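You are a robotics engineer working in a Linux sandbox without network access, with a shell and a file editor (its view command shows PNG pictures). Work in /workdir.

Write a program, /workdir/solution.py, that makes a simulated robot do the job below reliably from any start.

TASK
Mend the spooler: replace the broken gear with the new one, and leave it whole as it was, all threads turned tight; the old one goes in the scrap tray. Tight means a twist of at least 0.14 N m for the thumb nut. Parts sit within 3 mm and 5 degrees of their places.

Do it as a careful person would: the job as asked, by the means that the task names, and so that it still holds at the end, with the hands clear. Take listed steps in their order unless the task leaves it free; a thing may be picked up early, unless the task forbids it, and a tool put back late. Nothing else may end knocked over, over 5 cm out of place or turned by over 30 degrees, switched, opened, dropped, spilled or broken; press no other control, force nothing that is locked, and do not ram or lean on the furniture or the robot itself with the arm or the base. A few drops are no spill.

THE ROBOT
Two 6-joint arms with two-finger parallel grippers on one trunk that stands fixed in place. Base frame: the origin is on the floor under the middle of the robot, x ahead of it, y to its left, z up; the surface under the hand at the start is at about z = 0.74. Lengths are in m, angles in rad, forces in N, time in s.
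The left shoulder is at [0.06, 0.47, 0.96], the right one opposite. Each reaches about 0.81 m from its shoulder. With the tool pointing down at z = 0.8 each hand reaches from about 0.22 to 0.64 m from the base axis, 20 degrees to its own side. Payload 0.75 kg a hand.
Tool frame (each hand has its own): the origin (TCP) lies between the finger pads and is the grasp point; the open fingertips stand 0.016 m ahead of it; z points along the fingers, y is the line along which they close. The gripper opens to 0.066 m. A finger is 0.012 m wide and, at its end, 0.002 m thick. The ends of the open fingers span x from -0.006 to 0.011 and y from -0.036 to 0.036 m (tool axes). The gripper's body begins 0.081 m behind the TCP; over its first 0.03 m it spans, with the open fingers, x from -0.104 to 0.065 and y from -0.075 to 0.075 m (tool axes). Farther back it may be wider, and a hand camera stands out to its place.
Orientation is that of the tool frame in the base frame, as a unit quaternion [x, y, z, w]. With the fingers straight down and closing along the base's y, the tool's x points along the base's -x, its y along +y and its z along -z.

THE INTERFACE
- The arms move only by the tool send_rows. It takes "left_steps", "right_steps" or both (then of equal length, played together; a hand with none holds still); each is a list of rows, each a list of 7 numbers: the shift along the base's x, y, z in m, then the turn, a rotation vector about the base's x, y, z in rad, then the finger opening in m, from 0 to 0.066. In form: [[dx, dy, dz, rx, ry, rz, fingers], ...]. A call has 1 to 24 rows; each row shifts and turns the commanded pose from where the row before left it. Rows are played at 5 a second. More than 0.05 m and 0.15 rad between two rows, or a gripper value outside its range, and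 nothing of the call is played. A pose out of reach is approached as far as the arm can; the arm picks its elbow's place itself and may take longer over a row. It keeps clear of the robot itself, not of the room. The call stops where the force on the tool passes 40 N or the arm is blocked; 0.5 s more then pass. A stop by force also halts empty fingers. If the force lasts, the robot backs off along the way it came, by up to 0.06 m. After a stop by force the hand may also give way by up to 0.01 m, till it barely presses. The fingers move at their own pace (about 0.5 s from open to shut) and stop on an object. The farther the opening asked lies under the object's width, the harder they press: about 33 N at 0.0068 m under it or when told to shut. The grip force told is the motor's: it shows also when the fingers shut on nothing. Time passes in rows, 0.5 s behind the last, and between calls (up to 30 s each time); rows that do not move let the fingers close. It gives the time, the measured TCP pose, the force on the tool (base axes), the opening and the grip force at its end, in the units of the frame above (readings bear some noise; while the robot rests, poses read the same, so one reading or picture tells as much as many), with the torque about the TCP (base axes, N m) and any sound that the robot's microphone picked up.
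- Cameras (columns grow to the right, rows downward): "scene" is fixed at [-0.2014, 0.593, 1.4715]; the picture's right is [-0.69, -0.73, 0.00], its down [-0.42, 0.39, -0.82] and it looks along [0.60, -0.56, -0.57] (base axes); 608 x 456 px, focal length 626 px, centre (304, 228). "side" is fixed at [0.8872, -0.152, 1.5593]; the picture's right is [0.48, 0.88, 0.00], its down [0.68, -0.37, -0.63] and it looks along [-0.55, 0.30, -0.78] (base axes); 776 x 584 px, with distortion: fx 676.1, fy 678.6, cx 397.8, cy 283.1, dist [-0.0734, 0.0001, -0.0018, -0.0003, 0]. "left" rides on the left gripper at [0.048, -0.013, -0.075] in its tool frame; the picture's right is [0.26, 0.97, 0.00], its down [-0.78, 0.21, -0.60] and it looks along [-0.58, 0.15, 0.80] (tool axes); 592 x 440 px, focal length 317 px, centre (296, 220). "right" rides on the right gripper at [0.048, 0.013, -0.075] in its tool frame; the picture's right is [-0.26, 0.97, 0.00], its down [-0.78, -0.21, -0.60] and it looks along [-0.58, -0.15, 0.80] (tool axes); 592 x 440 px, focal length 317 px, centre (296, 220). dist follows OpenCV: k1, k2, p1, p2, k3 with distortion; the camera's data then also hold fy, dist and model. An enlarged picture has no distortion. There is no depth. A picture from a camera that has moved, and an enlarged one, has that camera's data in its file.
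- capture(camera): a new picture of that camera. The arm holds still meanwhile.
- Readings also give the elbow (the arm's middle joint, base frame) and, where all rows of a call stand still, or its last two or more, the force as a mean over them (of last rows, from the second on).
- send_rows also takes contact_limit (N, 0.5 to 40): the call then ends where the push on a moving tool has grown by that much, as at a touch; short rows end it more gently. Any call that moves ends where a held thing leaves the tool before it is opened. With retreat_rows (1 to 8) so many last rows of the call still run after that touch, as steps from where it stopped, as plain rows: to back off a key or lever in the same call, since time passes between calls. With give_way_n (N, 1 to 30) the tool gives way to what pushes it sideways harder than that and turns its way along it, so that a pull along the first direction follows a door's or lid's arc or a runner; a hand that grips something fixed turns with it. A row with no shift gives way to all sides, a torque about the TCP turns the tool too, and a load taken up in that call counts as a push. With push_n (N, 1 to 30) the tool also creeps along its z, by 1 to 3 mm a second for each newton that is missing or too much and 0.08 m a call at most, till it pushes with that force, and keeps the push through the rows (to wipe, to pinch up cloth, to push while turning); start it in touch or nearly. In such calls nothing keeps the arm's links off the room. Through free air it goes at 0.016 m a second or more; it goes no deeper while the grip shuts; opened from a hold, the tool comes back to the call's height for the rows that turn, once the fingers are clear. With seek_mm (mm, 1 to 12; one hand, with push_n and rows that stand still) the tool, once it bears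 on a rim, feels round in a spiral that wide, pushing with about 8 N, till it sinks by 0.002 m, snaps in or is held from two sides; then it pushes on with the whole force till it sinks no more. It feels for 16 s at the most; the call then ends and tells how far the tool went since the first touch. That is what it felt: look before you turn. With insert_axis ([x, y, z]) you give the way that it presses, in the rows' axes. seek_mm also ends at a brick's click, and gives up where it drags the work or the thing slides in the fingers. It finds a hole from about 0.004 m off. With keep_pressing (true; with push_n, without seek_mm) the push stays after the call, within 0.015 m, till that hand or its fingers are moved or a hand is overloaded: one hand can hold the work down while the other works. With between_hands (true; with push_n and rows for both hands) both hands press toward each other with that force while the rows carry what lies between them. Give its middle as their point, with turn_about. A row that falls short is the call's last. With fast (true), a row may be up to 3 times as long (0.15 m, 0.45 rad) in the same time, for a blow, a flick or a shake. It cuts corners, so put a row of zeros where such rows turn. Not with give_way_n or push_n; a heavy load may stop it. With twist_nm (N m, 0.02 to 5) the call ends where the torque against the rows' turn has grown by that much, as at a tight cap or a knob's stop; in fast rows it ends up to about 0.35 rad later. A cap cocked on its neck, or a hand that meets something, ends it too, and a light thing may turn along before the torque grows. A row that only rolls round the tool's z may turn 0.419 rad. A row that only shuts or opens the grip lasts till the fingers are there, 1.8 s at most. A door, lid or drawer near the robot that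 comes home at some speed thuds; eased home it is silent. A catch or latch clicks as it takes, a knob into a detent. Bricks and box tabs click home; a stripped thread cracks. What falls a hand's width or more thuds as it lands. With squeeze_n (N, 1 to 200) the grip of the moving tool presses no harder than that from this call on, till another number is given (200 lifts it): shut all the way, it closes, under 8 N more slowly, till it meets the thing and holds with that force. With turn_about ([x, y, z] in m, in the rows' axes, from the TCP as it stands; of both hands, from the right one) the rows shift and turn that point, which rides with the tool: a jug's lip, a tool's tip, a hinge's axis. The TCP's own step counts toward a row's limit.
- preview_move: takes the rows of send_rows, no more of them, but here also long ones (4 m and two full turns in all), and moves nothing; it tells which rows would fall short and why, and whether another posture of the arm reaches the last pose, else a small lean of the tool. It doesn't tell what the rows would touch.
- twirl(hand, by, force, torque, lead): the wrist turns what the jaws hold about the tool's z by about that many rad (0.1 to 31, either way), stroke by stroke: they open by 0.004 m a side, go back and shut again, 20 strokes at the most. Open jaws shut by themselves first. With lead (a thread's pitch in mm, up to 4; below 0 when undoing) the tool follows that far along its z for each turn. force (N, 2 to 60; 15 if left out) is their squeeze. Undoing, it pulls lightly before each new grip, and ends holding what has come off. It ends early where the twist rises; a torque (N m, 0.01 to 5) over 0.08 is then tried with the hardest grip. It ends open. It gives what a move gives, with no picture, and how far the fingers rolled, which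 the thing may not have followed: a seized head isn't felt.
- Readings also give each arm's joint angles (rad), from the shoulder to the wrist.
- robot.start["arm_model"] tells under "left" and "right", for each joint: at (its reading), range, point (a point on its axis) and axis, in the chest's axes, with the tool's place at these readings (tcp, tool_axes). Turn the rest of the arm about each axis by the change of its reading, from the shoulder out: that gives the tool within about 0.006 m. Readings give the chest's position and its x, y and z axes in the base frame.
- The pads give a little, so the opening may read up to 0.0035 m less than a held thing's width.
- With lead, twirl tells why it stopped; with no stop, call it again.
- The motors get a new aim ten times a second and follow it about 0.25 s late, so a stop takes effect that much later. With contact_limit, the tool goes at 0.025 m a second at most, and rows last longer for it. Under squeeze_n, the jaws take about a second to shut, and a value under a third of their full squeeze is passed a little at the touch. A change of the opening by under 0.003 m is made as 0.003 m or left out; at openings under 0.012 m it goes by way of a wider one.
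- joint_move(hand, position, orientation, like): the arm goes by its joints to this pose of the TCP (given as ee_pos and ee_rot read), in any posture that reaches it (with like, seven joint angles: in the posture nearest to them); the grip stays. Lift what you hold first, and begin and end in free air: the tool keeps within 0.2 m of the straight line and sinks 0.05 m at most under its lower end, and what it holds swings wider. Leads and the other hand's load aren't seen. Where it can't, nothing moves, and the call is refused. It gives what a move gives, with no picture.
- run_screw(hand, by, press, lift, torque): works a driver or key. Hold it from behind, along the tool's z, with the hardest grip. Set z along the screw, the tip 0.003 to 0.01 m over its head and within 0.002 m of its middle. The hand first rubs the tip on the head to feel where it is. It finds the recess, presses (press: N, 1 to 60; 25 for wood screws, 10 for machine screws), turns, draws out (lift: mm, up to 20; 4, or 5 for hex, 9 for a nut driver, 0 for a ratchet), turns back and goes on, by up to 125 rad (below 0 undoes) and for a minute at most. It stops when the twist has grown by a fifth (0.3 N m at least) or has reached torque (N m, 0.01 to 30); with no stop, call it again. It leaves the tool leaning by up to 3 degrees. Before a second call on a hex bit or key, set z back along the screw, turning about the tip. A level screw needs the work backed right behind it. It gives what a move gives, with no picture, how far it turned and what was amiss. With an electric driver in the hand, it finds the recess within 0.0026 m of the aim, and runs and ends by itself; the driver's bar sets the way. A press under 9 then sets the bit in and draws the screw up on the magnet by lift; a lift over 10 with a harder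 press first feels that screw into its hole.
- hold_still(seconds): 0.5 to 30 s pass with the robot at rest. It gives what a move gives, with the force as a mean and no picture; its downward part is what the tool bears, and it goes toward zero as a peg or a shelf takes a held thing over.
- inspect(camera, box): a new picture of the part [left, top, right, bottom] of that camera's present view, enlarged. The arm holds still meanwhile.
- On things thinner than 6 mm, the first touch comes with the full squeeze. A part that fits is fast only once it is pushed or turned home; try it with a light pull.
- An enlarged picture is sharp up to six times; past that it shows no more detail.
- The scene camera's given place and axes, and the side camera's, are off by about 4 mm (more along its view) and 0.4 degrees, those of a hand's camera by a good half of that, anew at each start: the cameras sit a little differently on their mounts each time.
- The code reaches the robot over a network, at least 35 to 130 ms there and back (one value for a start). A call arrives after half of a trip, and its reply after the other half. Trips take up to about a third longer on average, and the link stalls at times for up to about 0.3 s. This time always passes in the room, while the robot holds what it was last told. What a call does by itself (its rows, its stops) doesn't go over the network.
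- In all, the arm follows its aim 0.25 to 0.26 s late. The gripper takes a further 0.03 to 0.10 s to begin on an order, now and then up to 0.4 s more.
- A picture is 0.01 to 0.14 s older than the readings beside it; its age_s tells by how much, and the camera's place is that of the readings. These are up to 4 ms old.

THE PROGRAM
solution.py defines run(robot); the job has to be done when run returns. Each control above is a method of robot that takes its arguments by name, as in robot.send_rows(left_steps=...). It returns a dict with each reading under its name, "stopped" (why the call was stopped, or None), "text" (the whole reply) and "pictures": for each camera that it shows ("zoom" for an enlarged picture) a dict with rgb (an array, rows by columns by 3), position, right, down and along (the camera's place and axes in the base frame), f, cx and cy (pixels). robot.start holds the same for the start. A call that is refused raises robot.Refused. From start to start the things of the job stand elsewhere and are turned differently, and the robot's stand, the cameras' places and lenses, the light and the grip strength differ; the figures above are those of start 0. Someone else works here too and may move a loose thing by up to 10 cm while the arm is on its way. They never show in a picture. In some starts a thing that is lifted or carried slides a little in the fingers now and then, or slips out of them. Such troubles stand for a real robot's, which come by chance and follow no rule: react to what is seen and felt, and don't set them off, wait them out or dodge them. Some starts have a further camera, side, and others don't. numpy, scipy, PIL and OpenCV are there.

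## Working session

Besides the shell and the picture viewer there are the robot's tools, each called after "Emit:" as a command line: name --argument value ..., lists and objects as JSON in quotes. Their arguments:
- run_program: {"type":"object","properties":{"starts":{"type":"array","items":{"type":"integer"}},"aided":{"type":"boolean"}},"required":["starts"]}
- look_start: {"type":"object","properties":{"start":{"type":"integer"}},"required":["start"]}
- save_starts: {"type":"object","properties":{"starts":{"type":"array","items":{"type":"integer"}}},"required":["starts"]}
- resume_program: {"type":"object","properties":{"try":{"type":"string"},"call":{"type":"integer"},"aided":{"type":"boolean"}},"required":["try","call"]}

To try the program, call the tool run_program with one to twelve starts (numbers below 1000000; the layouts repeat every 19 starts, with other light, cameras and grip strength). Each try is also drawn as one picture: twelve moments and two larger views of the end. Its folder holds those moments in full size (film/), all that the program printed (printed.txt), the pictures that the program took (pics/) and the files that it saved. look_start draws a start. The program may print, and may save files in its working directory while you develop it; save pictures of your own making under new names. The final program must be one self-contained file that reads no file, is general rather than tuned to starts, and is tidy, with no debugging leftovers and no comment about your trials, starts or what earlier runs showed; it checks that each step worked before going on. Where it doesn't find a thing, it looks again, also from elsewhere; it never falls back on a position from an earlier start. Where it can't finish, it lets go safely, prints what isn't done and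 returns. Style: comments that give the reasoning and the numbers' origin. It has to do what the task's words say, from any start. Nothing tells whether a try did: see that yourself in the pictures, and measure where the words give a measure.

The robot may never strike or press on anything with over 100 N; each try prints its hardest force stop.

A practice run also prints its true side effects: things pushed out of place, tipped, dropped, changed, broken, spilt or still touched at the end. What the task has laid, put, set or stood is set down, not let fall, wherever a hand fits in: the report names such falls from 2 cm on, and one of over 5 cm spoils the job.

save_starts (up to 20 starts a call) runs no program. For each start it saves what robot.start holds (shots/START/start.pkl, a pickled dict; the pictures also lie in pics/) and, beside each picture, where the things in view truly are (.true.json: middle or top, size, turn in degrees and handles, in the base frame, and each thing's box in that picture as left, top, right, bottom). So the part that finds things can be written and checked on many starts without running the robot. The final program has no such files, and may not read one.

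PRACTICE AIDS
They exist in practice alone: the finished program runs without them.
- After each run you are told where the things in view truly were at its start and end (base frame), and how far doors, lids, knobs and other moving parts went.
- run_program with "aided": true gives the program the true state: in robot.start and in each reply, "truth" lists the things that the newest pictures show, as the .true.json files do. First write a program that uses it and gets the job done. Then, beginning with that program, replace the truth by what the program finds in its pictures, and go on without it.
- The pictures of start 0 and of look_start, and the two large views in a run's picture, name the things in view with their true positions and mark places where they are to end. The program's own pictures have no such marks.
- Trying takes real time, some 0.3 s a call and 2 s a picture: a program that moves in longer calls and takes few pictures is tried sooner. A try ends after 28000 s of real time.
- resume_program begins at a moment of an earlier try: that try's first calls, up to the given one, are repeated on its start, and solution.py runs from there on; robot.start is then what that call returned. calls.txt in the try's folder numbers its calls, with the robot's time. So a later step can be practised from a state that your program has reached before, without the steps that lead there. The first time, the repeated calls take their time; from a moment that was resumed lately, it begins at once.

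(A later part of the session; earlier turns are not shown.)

```bash
cd /workdir && cat src/f_bench.py src/g_plan.py
```

```text
# ---------------------------------------------------------------- what is known of the bench

# How far a thing may be from its noted pose: along and about x, y, z (mm, degrees).
HINGED = (0.15, 0.15, 0.15, 0.3, 0.3, 2)     # the two gears that stay
SEATED = (0.3, 0.3, 0.4, 0.6, 0.6, 1.5)      # a bore has about 0.3 mm of play
THREADED = (0.3, 0.3, 2, 0.6, 0.6, 1.5)
LYING = (15, 15, 0.3, 0.7, 0.7, 8)
FREE = (4, 4, 4, 4, 4, 6)
FALLEN = (8, 8, 7, 14, 14, 14)
HELD = (2.5, 0.5, 2.5, 1, 5, 3)              # in the tool's axes: the pads fix y, and little else


def doubt_from(slack, axes):
    return doubt_of(np.multiply(slack[:3], MM), np.multiply(slack[3:], DEG), axes)


class Thing:
    """T is its pose in the bench frame, or None while it is lost or held. period is the turn
    after which it looks the same, 0 for a round thing. tips are the rotations (degrees) in which
    it can lie on the table, by its hull and its centre of mass; the first is the right way up."""

    def __init__(self, name, mesh, T=None, slack=SEATED, period=2 * np.pi, tips=[(0, 0)], spacing=3 * MM):
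        self.name, self.mesh, self.T, self.slack, self.period = name, mesh, T, slack, period
        self.last = T    # where it was last known to be
        self.dots = mesh.dots(spacing)
        self.middle = (mesh.low + mesh.high) / 2
        self.radius = norm(mesh.high - mesh.low) / 2
        tipped = [spin(x=x * DEG) @ spin(y=y * DEG) for x, y in tips]
        self.rests = np.array([raised(T, -apply(T, mesh.quads)[..., 2].min()) for T in tipped])

    def turning_shows(self, T):
        """Whether a turn about the vertical changes its looks."""
        return self.period > 0 or abs(T[2, 2]) < 0.94

    def turns(self, rest):
        """Turns to try in a search: a step moves the rim by about 8 mm, or a third of a tooth."""
        period = self.period or 2 * np.pi
        count = max(3, int(period * self.radius / (8 * MM))) if self.turning_shows(rest) else 1
        return np.arange(count) * period / count


def grips(hold, depth, headings=range(0, 360, 15), leans=range(-30, 31, 6), pad=3):
    """Tool poses in a part's frame. hold (mm) is the point in it that lies between the pads, and
    depth how far down the fingers that is. A fingertip is 10 mm wide and its middle lies 3 mm off
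    the tool's axis (pad); leaning lowers one of its corners, so the grip rises to match."""
    return [facing((hold + 5 * np.sin(abs(lean) * DEG) * (abs(lean) <= 30) * UP) * MM, heading * DEG, lean * DEG)
            @ shift(-pad * MM, 0, -depth * MM) for heading in headings for lean in leans]


def both_ways(*leans):
    return [sign * lean for lean in leans for sign in (1, -1)]


class Part(Thing):
    """A thing that is taken in hand, and belongs at the pose seat. In mm: width is what the
    gripper reads on it, opening the width for coming and going, and engaged the height over
    which it sits on its pins or shaft. There, the tool may lean by steepest degrees."""

    def __init__(self, name, mesh, seat, grips, width, opening, engaged, steepest=32, **shape):
        super().__init__(name, mesh, seat, **shape)
        self.seat, self.grips, self.steepest = seat, np.array(grips), steepest
        self.width, self.opening, self.engaged = width * MM, opening * MM, engaged * MM
        self.grip = self.hold = None    # while it is held: its pose in the tool frame, and its point between the pads


class Bench:
    """The spooler's pose B, the things round it, and the hands' errors. A Kalman filter holds
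    B and, for each hand, six joint offsets and a small rest that fades as the hand moves on."""

    REST = np.repeat([0.6 * MM, 0.2 * DEG], 3) ** 2

    def __init__(self, robot):
        self.robot = robot
        self.hands = [Hand(robot, "left"), Hand(robot, "right")]
        self.B = shift(z=0.74)
        self.P = np.zeros((30, 30))
        self.P[:6, :6] = np.diag(np.array([0.03, 0.03, 0.004, 0.1 * DEG, 0.1 * DEG, 5 * DEG]) ** 2)
        for hand, slot in zip(self.hands, (6, 18)):
            hand.joint_slots, hand.rest_slots = slice(slot, slot + 6), slice(slot + 6, slot + 12)
            hand.looked_from = hand.tool
            # The task tells of 2 to 6 degrees at the fingertips, but only some millimetres.
            J = hand.chain.forward(hand.q)[1][:3]
            self.P[hand.joint_slots, hand.joint_slots] = np.linalg.inv(
                np.diag((np.array([1, 1, 1.5, 3, 3, 3]) * DEG) ** -2) + J.T @ J / (5 * MM) ** 2)
            self.P[hand.rest_slots, hand.rest_slots] = np.diag(self.REST)

        stubs = np.where(np.isin(np.arange(22), [20, 21, 0, 1, 9, 10, 11, 12, 13]), -1.3, 2.05)
        axle = shift(z=16 * MM)
        self.plate = Thing("spooler", plate(), np.eye(4))
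        self.wheels = [Thing("crank gear", wheel(36, 10), shift(y=CRANK_Y * MM) @ axle, HINGED),
                       Thing("spindle gear", wheel(16, 8), shift(y=SPINDLE_Y * MM) @ axle, HINGED)]
        # The first grips of each part keep the fingertips 1 to 2 mm clear of what it lies on.
        # The steep ones after them serve to set it upright when it has fallen over.
        self.old = Part("broken gear", idler("grey", stubs), axle, grips((0, 0, 6), 12), 42, 60, 29)
        self.new = Part("new gear", idler("orange"), axle, self.old.grips, 42, 60, 29, period=PITCH)
        self.cover = Part("cover", cover(), shift(z=30 * MM), grips((0, 14, 3), 14.2, (90, 270)), 33, 50, 20)
        # The nut is turned by rolling the tool, so it is held upright and on the tool's axis.
        self.nut = Part("thumb nut", nut(), shift(z=36 * MM),
                        grips((0, 0, 8.4), 10.6, leans=[0], pad=0)
                        + grips((0, 0, 7.2), 13.5, (90, 270), both_ways(22, 39, 47, 67, 90, 113, 133, 141, 165)),
                        20, 36, 9, steepest=5, period=0, tips=[(0, 0), (44, 0), (90, 0), (180, 0)])
        self.crank = Part("crank", crank(), shift(0, CRANK_Y * MM, 38 * MM),
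                          grips((0, 0, 12), 10, (80, 90, 100, 260, 270, 280))
                          + grips((0, 48, 41), 11, (0, 180), both_ways(42, 48, 66, 78, 90, 102))
                          + grips((0, 0, 3.5), 13, (0, 180), both_ways(90, 102, 114, 138))
                          + grips((0, 0, 6), 12, (90, 270), both_ways(148)),
                          21, 44, 12, tips=[(-18.5, 0), (-2.2, 90), (-2.2, -90), (148, 0)])
        self.cone = Part("cone", cone(), shift(0, SPINDLE_Y * MM, 38 * MM),
                         grips((0, 0, 80), 8) + grips((0, 0, 76), 9, (90, 270), both_ways(62, 70, 78, 90, 102, 114))
                         + grips((0, 0, 50), 9, (90, 270), both_ways(78, 90, 102, 114)),
                         28.5, 50, 12, period=0, tips=[(0, 0), (37, 0), (102, 0)])
        self.tray = Thing("scrap tray", tray(), None, LYING, np.pi, spacing=4 * MM)
        self.leaflet = Thing("leaflet", leaflet(), None, LYING, spacing=10 * MM)
        self.new.T = self.new.last = None
        self.things = [self.tray, self.new, self.old, self.cover, self.nut, self.crank, self.cone, *self.wheels]

    def place(self, thing):
        """A thing's pose in the base frame."""
        return self.B @ thing.T

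    def placed(self, *without):
        """The things whose poses on the bench are known."""
        return [t for t in (self.plate, self.leaflet, *self.things) if t.T is not None and t not in without]

    def assembly(self):
        """One mesh of the spooler's opaque parts, as far as it is put together."""
        return joined([t.mesh.moved(t.T) for t in self.placed() if t.slack in (SEATED, HINGED) and t.mesh.opaque])

    @staticmethod
    def own_fingers(hand):
        return [(fingers(hand.width) + knuckles(hand.width)).moved(inv(hand.mount))]

    @staticmethod
    def find_mount(hand):
        """Each camera sits a few mm off its told place; its own fingers show by how much."""
        view, T = hand.picture(), inv(hand.mount)
        guess = Guess(fingers(hand.width), inv(hand.told_mount), doubt_of(3 * MM, 0.3 * DEG), start=T)
        fit([view], [guess], [knuckles(hand.width).moved(T)], -T[:3, 2], (16, 8, 4, 2, 2))
        hand.mount = inv(guess.T)
        return guess.support > 0.5

    def expectation(self, hand):
        """How the filter's state nudges the spooler's pose in this hand's camera."""
        moved, rest = gap(hand.tool, hand.looked_from), hand.rest_slots
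        keep = np.exp(-norm(moved[:3]) / 0.1 - norm(moved[3:]) / 0.8)
        hand.looked_from, hand.local = hand.tool, hand.local * keep
        self.P[rest] *= keep
        self.P[:, rest] *= keep
        self.P[rest, rest] += np.diag(self.REST) * (1 - 0.9 * keep ** 2)
        H = np.zeros((6, 30))
        H[:, :6] = np.kron(np.eye(2), hand.camera[:3, :3].T)
        H[:, rest] = -H[:, :6] @ lever(self.B[:3, 3] - hand.tool[:3, 3])
        H[:, hand.joint_slots] = H[:, rest] @ hand.chain.forward(hand.q + hand.zero)[1]
        return H

    def learn(self, H, guess):
        S = H @ self.P @ H.T
        gain = self.P @ H.T @ np.linalg.inv(S)
        step = gain @ gap(guess.T, guess.prior)
        self.P -= gain @ (S - guess.covariance) @ gain.T
        self.B = nudged(self.B, step[:6])
        for hand in self.hands:
            hand.zero = hand.zero + step[hand.joint_slots]
            hand.local = hand.local + step[hand.rest_slots]

    def expected(self, hand, H):
        """A guess for each thing, in this hand's camera."""
        T0, tool = inv(hand.camera) @ self.B, inv(hand.mount)
        guesses = {self.plate: Guess(self.plate.mesh, T0, np.linalg.inv(H @ self.P @ H.T))}
        for thing in self.placed(self.plate, self.leaflet):
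            guesses[thing] = Guess(thing.mesh, T0 @ thing.T, doubt_from(thing.slack, T0[:3, :3]), True)
        if hand.held:    # the pads centre it, and it pivots between them
            part = hand.held
            T = tool @ shift(y=-apply(part.grip, part.hold)[1]) @ part.grip
            to_pads = lever(T[:3, :3] @ part.hold)
            guesses[part] = Guess(part.mesh, T, to_pads.T @ doubt_from(HELD, tool[:3, :3]) @ to_pads)
        return guesses

    def other_starts(self, hand, view, guesses, thing, around, reach):
        """Other poses to start a fit from, where this thing may be too far off for it to catch."""
        guess, up = guesses[thing], guesses[self.plate].prior[:3, 2]
        now = {t: g.T for t, g in guesses.items()}
        if thing is self.plate:
            T = search(view, self.assembly(), guess.prior, reach, around, up, np.array([-4, 0, 4]) * DEG)
            return [{t: T @ inv(guess.prior) @ g.prior if g.rides or g is guess else g.T for t, g in guesses.items()}]
        if thing is hand.held:
            pivot = shift(*apply(guess.prior, thing.hold)) @ pose(hand.mount[:3, :3].T)
            starts = [pivot @ spin(y=angle * DEG) @ inv(pivot) @ guess.prior for angle in (-14, -6, 0, 6, 14)]
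        elif thing.slack in (LYING, FREE):
            starts = [guess.prior @ spin(z=k * PITCH / 3) for k in ((-1, 0, 1) if thing.period else [0])]
        else:
            return []
        around = around + [g.mesh.moved(g.T) for g in guesses.values() if g is not guess]
        starts = [search(view, thing.mesh, T, reach, around, up) for T in starts]
        if thing is self.cover:    # its long edges fit wherever it is along its length
            starts += [guess.T @ shift(y=y * MM) for y in (-12, -8, -4, 4, 8, 12)]
        return [{**now, thing: T} for T in starts]

    def look(self, hand, focus=None, reach=0):
        """Take a picture, fit all that should show in it and learn from that. A small thing in
        focus is also taken enlarged; or, with reach, it is sought within that many pixels.
        Tells whether the thing in focus (else the spooler) was seen."""
        focus = focus or self.plate
        self.views = views = [hand.picture()]
        H = self.expectation(hand)
        expected = self.expected(hand, H)
        T0, around = expected[self.plate].T, self.own_fingers(hand)
        if self.leaflet.T is not None:
            around.append(self.leaflet.mesh.moved(T0 @ self.leaflet.T))
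        middle = apply(expected[focus].T, focus.middle)
        if focus.radius < 0.04 and not reach and views[0].holds(views[0].project(middle)):
            half = np.array([1.35, 1]) * min(0.8 * focus.radius / middle[2] * views[0].f + 20, 180)
            centre = np.clip(views[0].project(middle), half, views[0].size - half)
            views.append(hand.picture([int(v) for v in (*(centre - half), *(centre + half))]))

        def fitted(starts):
            trial = {t: Guess(g.mesh, g.prior, g.doubt, g.rides, starts.get(t)) for t, g in expected.items()}
            fit(views, list(trial.values()), around, T0[:3, 2], (10, 6, 4, 2, 2))
            return trial

        guesses = fitted({})
        for thing in dict.fromkeys([self.plate, focus]):
            doubtful = guesses[thing].shown > 60 and guesses[thing].support < (0.65 if thing is self.cover else 0.4)
            if doubtful or thing is hand.held or (reach and thing is focus):
                for starts in self.other_starts(hand, views[0], guesses, thing, around, max(reach, 30)):
                    guesses = max(guesses, fitted(starts), key=lambda fits: sum(g.count for g in fits.values()))
        self.guesses = guesses
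        standing = [g for t, g in guesses.items() if t is not hand.held]
        if sum(g.count for g in standing) > 0.3 * sum(g.shown for g in standing):
            self.learn(H, guesses[self.plate])
        T0 = inv(hand.camera) @ self.B
        for thing, guess in guesses.items():
            if guess.seen and thing is hand.held:
                thing.grip = hand.mount @ guess.T
            elif guess.seen and thing is not self.plate:    # take over what its place leaves loose
                loose = np.array(thing.slack) * [1, 1, 1, 1, 1, thing.turning_shows(thing.T)] >= 2
                thing.T = thing.last = nudged(thing.T, gap(inv(T0) @ guess.T, thing.T) * loose)
            elif thing.slack == LYING and thing is not hand.held and guess.shown > 100 and guess.support < 0.15:
                thing.T = None    # it should have shown well: someone has moved it
        return guesses[focus].seen


# ---------------------------------------------------------------- choosing grips, places and ways

def bulk(width):
    """Boxes (low and high corners) that hold the +y half of the gripper, in the tool frame:
    four lengths of a finger, then the rail, the camera, the housing opposite it and the wrist."""
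    finger = np.array([[(-4, 0, 10), (10, 4, 16.5)], [(-8, 0, 0), (12, 8, 10)],
                       [(-14, 0, -20), (16, 18, 0)], [(-22, 0, -70), (28, 32, -20)]]) * MM + (0, width / 2, 0)
    body = np.array([[(-35, 0, -100), (35, 77, -62)], [(30, 0, -100), (66, 25, -65)],
                     [(-106, 0, -150), (-30, 28, -85)], [(-45, 0, -230), (45, 45, -100)]]) * MM
    return np.r_[finger, body]


def distance_to(boxes, points):
    points, boxes = np.float32(points), np.float32(boxes)
    outside = (np.maximum(np.maximum(low - points, points - high), 0) for low, high in boxes)
    return np.sqrt(min(np.einsum("ij,ij->i", d, d).min(initial=1) for d in outside))


def clearance(T, width, dots, part=None):
    """The least distance from these dots to the gripper at the pose T, and to the part it holds."""
    dots = apply(inv(T), dots)
    dots = dots[(abs(dots[:, :2]) < 0.14).all(1) & (dots[:, 2] < 0.13)]
    least = distance_to(bulk(width), np.c_[dots[:, 0], abs(dots[:, 1]), dots[:, 2]])
    if part:
        least = min(least, distance_to([(part.mesh.low, part.mesh.high)], apply(inv(part.grip), dots)))
    return least


def undersides(T, width):
    """The lowest height of each of the gripper's boxes."""
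    up = np.stack([T[..., 2, 0], -abs(T[..., 2, 1]), T[..., 2, 2]], -1)
    return T[..., 2, 3:] + (up[..., None, None, :] * bulk(width)).min(-2).sum(-1)


class Planner(Bench):
    # The robot keeps its hands out of this space over its own stand, as preview_move shows.
    STAND = block(60, -600, 600, 740, 826, "black").dots(10 * MM) + (0.113, 0, 0)
    STEEPEST = 52    # degrees of lean at which the gripper's body comes down to the fingertips' level

    def __init__(self, robot):
        super().__init__(robot)
        self.bare = None    # which cells of the chart are bare table
        self.active = None  # the hand that is out of its waiting place

    def lost(self):
        return [t for t in self.things if t.T is None and all(t is not hand.held for hand in self.hands)]

    def obstacles(self, *without):
        return np.concatenate([self.STAND] + [apply(self.place(t), t.dots) for t in self.placed(*without)])

    def allows(self, T, part, steepest, leeway=False):
        """Whether tool poses lean no more than this, and keep the gripper off the table."""
        over_table = undersides(T, part.opening) - self.B[2, 3] - np.repeat([-2, 5], 4) * MM
        return (-T[..., 2, 2] > np.cos((steepest + 6 * leeway) * DEG)) & (over_table.min(-1) > -4 * MM * leeway)

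    def strain(self, hand, T, part, steepest):
        """A cost for tool poses: 1 for a lean of 15 degrees, and 1 for an arm that is 5 cm beyond
        its easy range. It rises steeply toward a straight elbow, where the arm is hard to steer.
        Other things being equal, the camera is to look away from the shoulder. The limits are
        wider once the part is held, since a grip never comes out just as planned."""
        stretch, leeway = hand.stretch(T), hand.held is part
        cost = (np.maximum(abs(stretch - 0.41) - 0.11, 0) / 0.05) ** 2 + (np.maximum(stretch - 0.585, 0) / 0.007) ** 2
        cost += (1 + T[..., 2, 2]) / (1 - np.cos(15 * DEG))
        cost += 0.2 * (1 + (unit(T[..., :2, 3] - hand.shoulder[:2]) * T[..., :2, 0]).sum(-1))
        # The nut is not held with a lean, but its thread bears the few degrees that bring it in reach.
        near = stretch < REACH + (4 + 6 * leeway + 14 * (part is self.nut)) * MM
        return np.where(near & self.allows(T, part, steepest, leeway), cost, np.inf)

    @staticmethod
    def crowding(hand, T, width, dots):
        """A cost for coming within 12 mm of something that stands higher than the fingertips, and
        for a twisted forearm. The wrist keeps off its limits, and off straight, where it flips."""
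        least = clearance(T, width, dots[dots[:, 2] > apply(T, (3 * MM, 0, 16.5 * MM))[2] - 0.5 * MM])
        if least < 1.5 * MM:
            return np.inf
        q = hand.posture(T)
        if abs(q[5]) > 2.85 or abs(q[3]) > 2 or not 0.4 < q[4] < 2.1:
            return np.inf
        return (max(12 * MM - least, 0) / (5 * MM)) ** 2 + (max(abs(q[3]) - 0.8, 0) / 0.4) ** 2

    def plan(self, part, targets, costs, steepest=None):
        """The easiest hand, grip and target (bench frame) for taking the part there, or None.
        Options are tried in the order of their cheap costs, till none can beat the best."""
        dots, holder = self.obstacles(part), [hand for hand in self.hands if hand.held is part]
        if holder:
            holds = [(holder[0], inv(part.grip), 0)]
        else:
            limit = self.STEEPEST if part.slack in (LYING, FREE) else part.steepest
            holds = [(hand, grip, strain + 0.3 * (hand is not self.active)) for hand in self.hands
                     for grip, strain in zip(part.grips, self.strain(hand, self.place(part) @ part.grips, part, limit))
                     if strain < np.inf]
        options, taking = [], {}
        for k, (hand, grip, strain) in enumerate(holds):
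            rough = strain + costs + self.strain(hand, self.B @ targets @ grip, part, steepest or part.steepest)
            options += [(rough[j], k, j) for j in np.argsort(rough)[:40 + 3000 // len(holds)]]
        best, choice = np.inf, None
        for rough, k, j in sorted(options):
            if rough >= best - 0.2:
                break
            hand, grip, _ = holds[k]
            if k not in taking:
                taking[k] = 0 if holder else self.crowding(hand, self.place(part) @ grip, part.opening, dots)
            cost = rough + taking[k]
            if cost < best:
                cost += self.crowding(hand, self.B @ targets[j] @ grip, part.opening, dots)
            if cost < best:
                best, choice = cost, (hand, grip, targets[j])
        return choice

    def room(self, *without):
        """For each cell of the chart, its distance from the nearest thing."""
        free = np.ones(Chart.GRID.shape[:2], np.uint8)
        for thing in self.placed(self.leaflet, *without):
            cells = np.rint((apply(self.place(thing), thing.dots)[:, :2] - Chart.GRID[0, 0]) / Chart.CELL)
            free[tuple(np.clip(cells.astype(int), 0, np.subtract(free.shape, 1)).T)] = 0
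        return cv2.distanceTransform(free, cv2.DIST_L2, 5) * Chart.CELL

    def parking(self, part, rest, onward):
        """Poses on bare table for a part, and their costs. It is bound for the point onward."""
        rooms = cv2.distanceTransform(np.uint8(self.bare), cv2.DIST_L2, 5) * Chart.CELL, self.room(part)
        spots = np.dstack([Chart.GRID, np.full(self.bare.shape, self.B[2, 3])])[::4, ::4]
        # One and the same hand has to reach the spot and, later, the point onward.
        reach = np.min([sum((np.maximum(norm(p - hand.shoulder + 0.22 * UP) - 0.5, 0) / 0.05) ** 2
                            for p in (spots, onward)) for hand in self.hands], 0)
        base = reach + 2 * norm(spots - onward) + np.maximum(0.28 - spots[..., 0], 0) / 0.02
        # The gripper widens upward at about 45 degrees, and what topples needs its own length.
        berth = 30 * MM + 0.9 * part.mesh.high[2]
        targets, costs = [], []
        for turn in np.arange(-135, 181, 45) * DEG:
            lying, kernel = spin(z=turn) @ rest, np.zeros((61, 61), np.uint8)
            outline = apply(pose(self.B[:3, :3]) @ lying, part.dots)[:, :2]
            kernel[tuple(np.rint(outline / Chart.CELL).astype(int).T + 30)] = 1
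            edge, near = (cv2.erode(room, kernel)[::4, ::4] for room in rooms)
            good = (edge > 15 * MM) & (near > 20 * MM)
            crowded = 6 * np.maximum(1 - near / berth, 0) ** 2 + 4 * np.maximum(1 - edge / (berth + 0.02), 0) ** 2
            targets += [shift(x, y) @ lying for x, y, _ in apply(inv(self.B), spots[good])]
            costs += list((base + crowded)[good] + 0.3 * abs(turn))
        best = np.argsort(costs)[:2000]
        return np.reshape(targets, (-1, 4, 4))[best], np.array(costs)[best]

    def righting(self, part, targets, costs, better):
        """The costs of these targets plus those of taking the part again from there, by a grip that
        can set it down in one of the better rests. Only the likeliest targets are worked out."""
        dots, full = self.obstacles(part), np.full(len(targets), np.inf)
        for grip in part.grips[self.allows(self.B @ better[:, None] @ part.grips, part, self.STEEPEST).any(0)]:
            for hand in self.hands:
                poses = self.B @ targets @ grip
                rough = costs + self.strain(hand, poses, part, self.STEEPEST)
                for j in np.argsort(rough)[:200:4]:
                    if rough[j] < min(full[j], full.min() + 3):
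                        full[j] = min(full[j], rough[j] + self.crowding(hand, poses[j], part.opening, dots))
        return full

    def relay(self, part, onward):
        """A plan for setting the part down on its way, as nearly the right way up as a grip allows."""
        for number, rest in enumerate(part.rests):
            targets, costs = self.parking(part, rest, onward)
            if number:
                costs = self.righting(part, targets, costs, part.rests[:number])
            choice = self.plan(part, targets, costs, self.STEEPEST)
            if choice:
                return choice

    def travel(self, hand, goal, width=None):
        """Up, across and down to the goal, no higher than needed to keep 15 mm clear."""
        if self.active not in (hand, None):
            self.withdraw(self.active)
        self.active = hand
        start, goal, dots = hand.tool, hand.within_reach(goal), self.obstacles()
        floor = self.B[2, 3] + max([0] + [thing.mesh.high[2] for thing in self.lost()])    # those may be anywhere
        wide, part = max(hand.width, width or 0), hand.held

        def clear(T):
            under = min(undersides(T, wide).min(), apply(T @ part.grip, part.dots)[:, 2].min() if part else 9)
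            return min(under - floor, clearance(T, wide, dots, part)) > 15 * MM

        lowest = max(start[2, 3], goal[2, 3])
        for height in np.arange(lowest, max(lowest + 0.01, self.B[2, 3] + 0.34), 0.015):
            rise, over = (hand.within_reach(raised(T, height - T[2, 3])) for T in (start, goal))
            first, last = hand.angles(rise), hand.posture(over)
            count = int(max(abs(last - first).max() / 0.12, norm(gap(over, rise)[:3]) / 0.03)) + 1
            path = np.linspace(first, last, count + 1)
            poses = [hand.chain.forward(q + hand.zero)[0] for q in path]
            if all(T[2, 3] > height - 0.03 and clear(T) for T in poses):
                break
        if height > start[2, 3] + 2 * MM:
            hand.go(rise, pace=0.02)
        hand.follow(path[1:], rest=1, width=width)
        if height > goal[2, 3] + 2 * MM:
            hand.go(goal, pace=0.015, rest=1)

    def withdraw(self, hand):
        """To the waiting place: before its own shoulder, where the other arm never comes."""
        self.active = hand
        self.travel(hand, facing(hand.shoulder * (1, 1, 0) + (0.2, 0, self.B[2, 3] + 0.28), 0))
        self.active = None

    def viewpoint(self, hand, point, distance, turn=0.0):
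        """A tool pose from which the point shows just above the fingertips in the picture."""
        heading = np.arctan2(*(point - hand.shoulder)[1::-1]) + turn
        for lean in np.arange(10, 61, 5) * DEG:
            T = facing(point, heading, lean) @ shift(x=0.15 * distance, z=-distance)
            if hand.stretch(T) < 0.58:
                break
        dots = self.obstacles()
        while clearance(T, OPEN, dots, hand.held) < 20 * MM:
            T = raised(T, 10 * MM)
        return T
```

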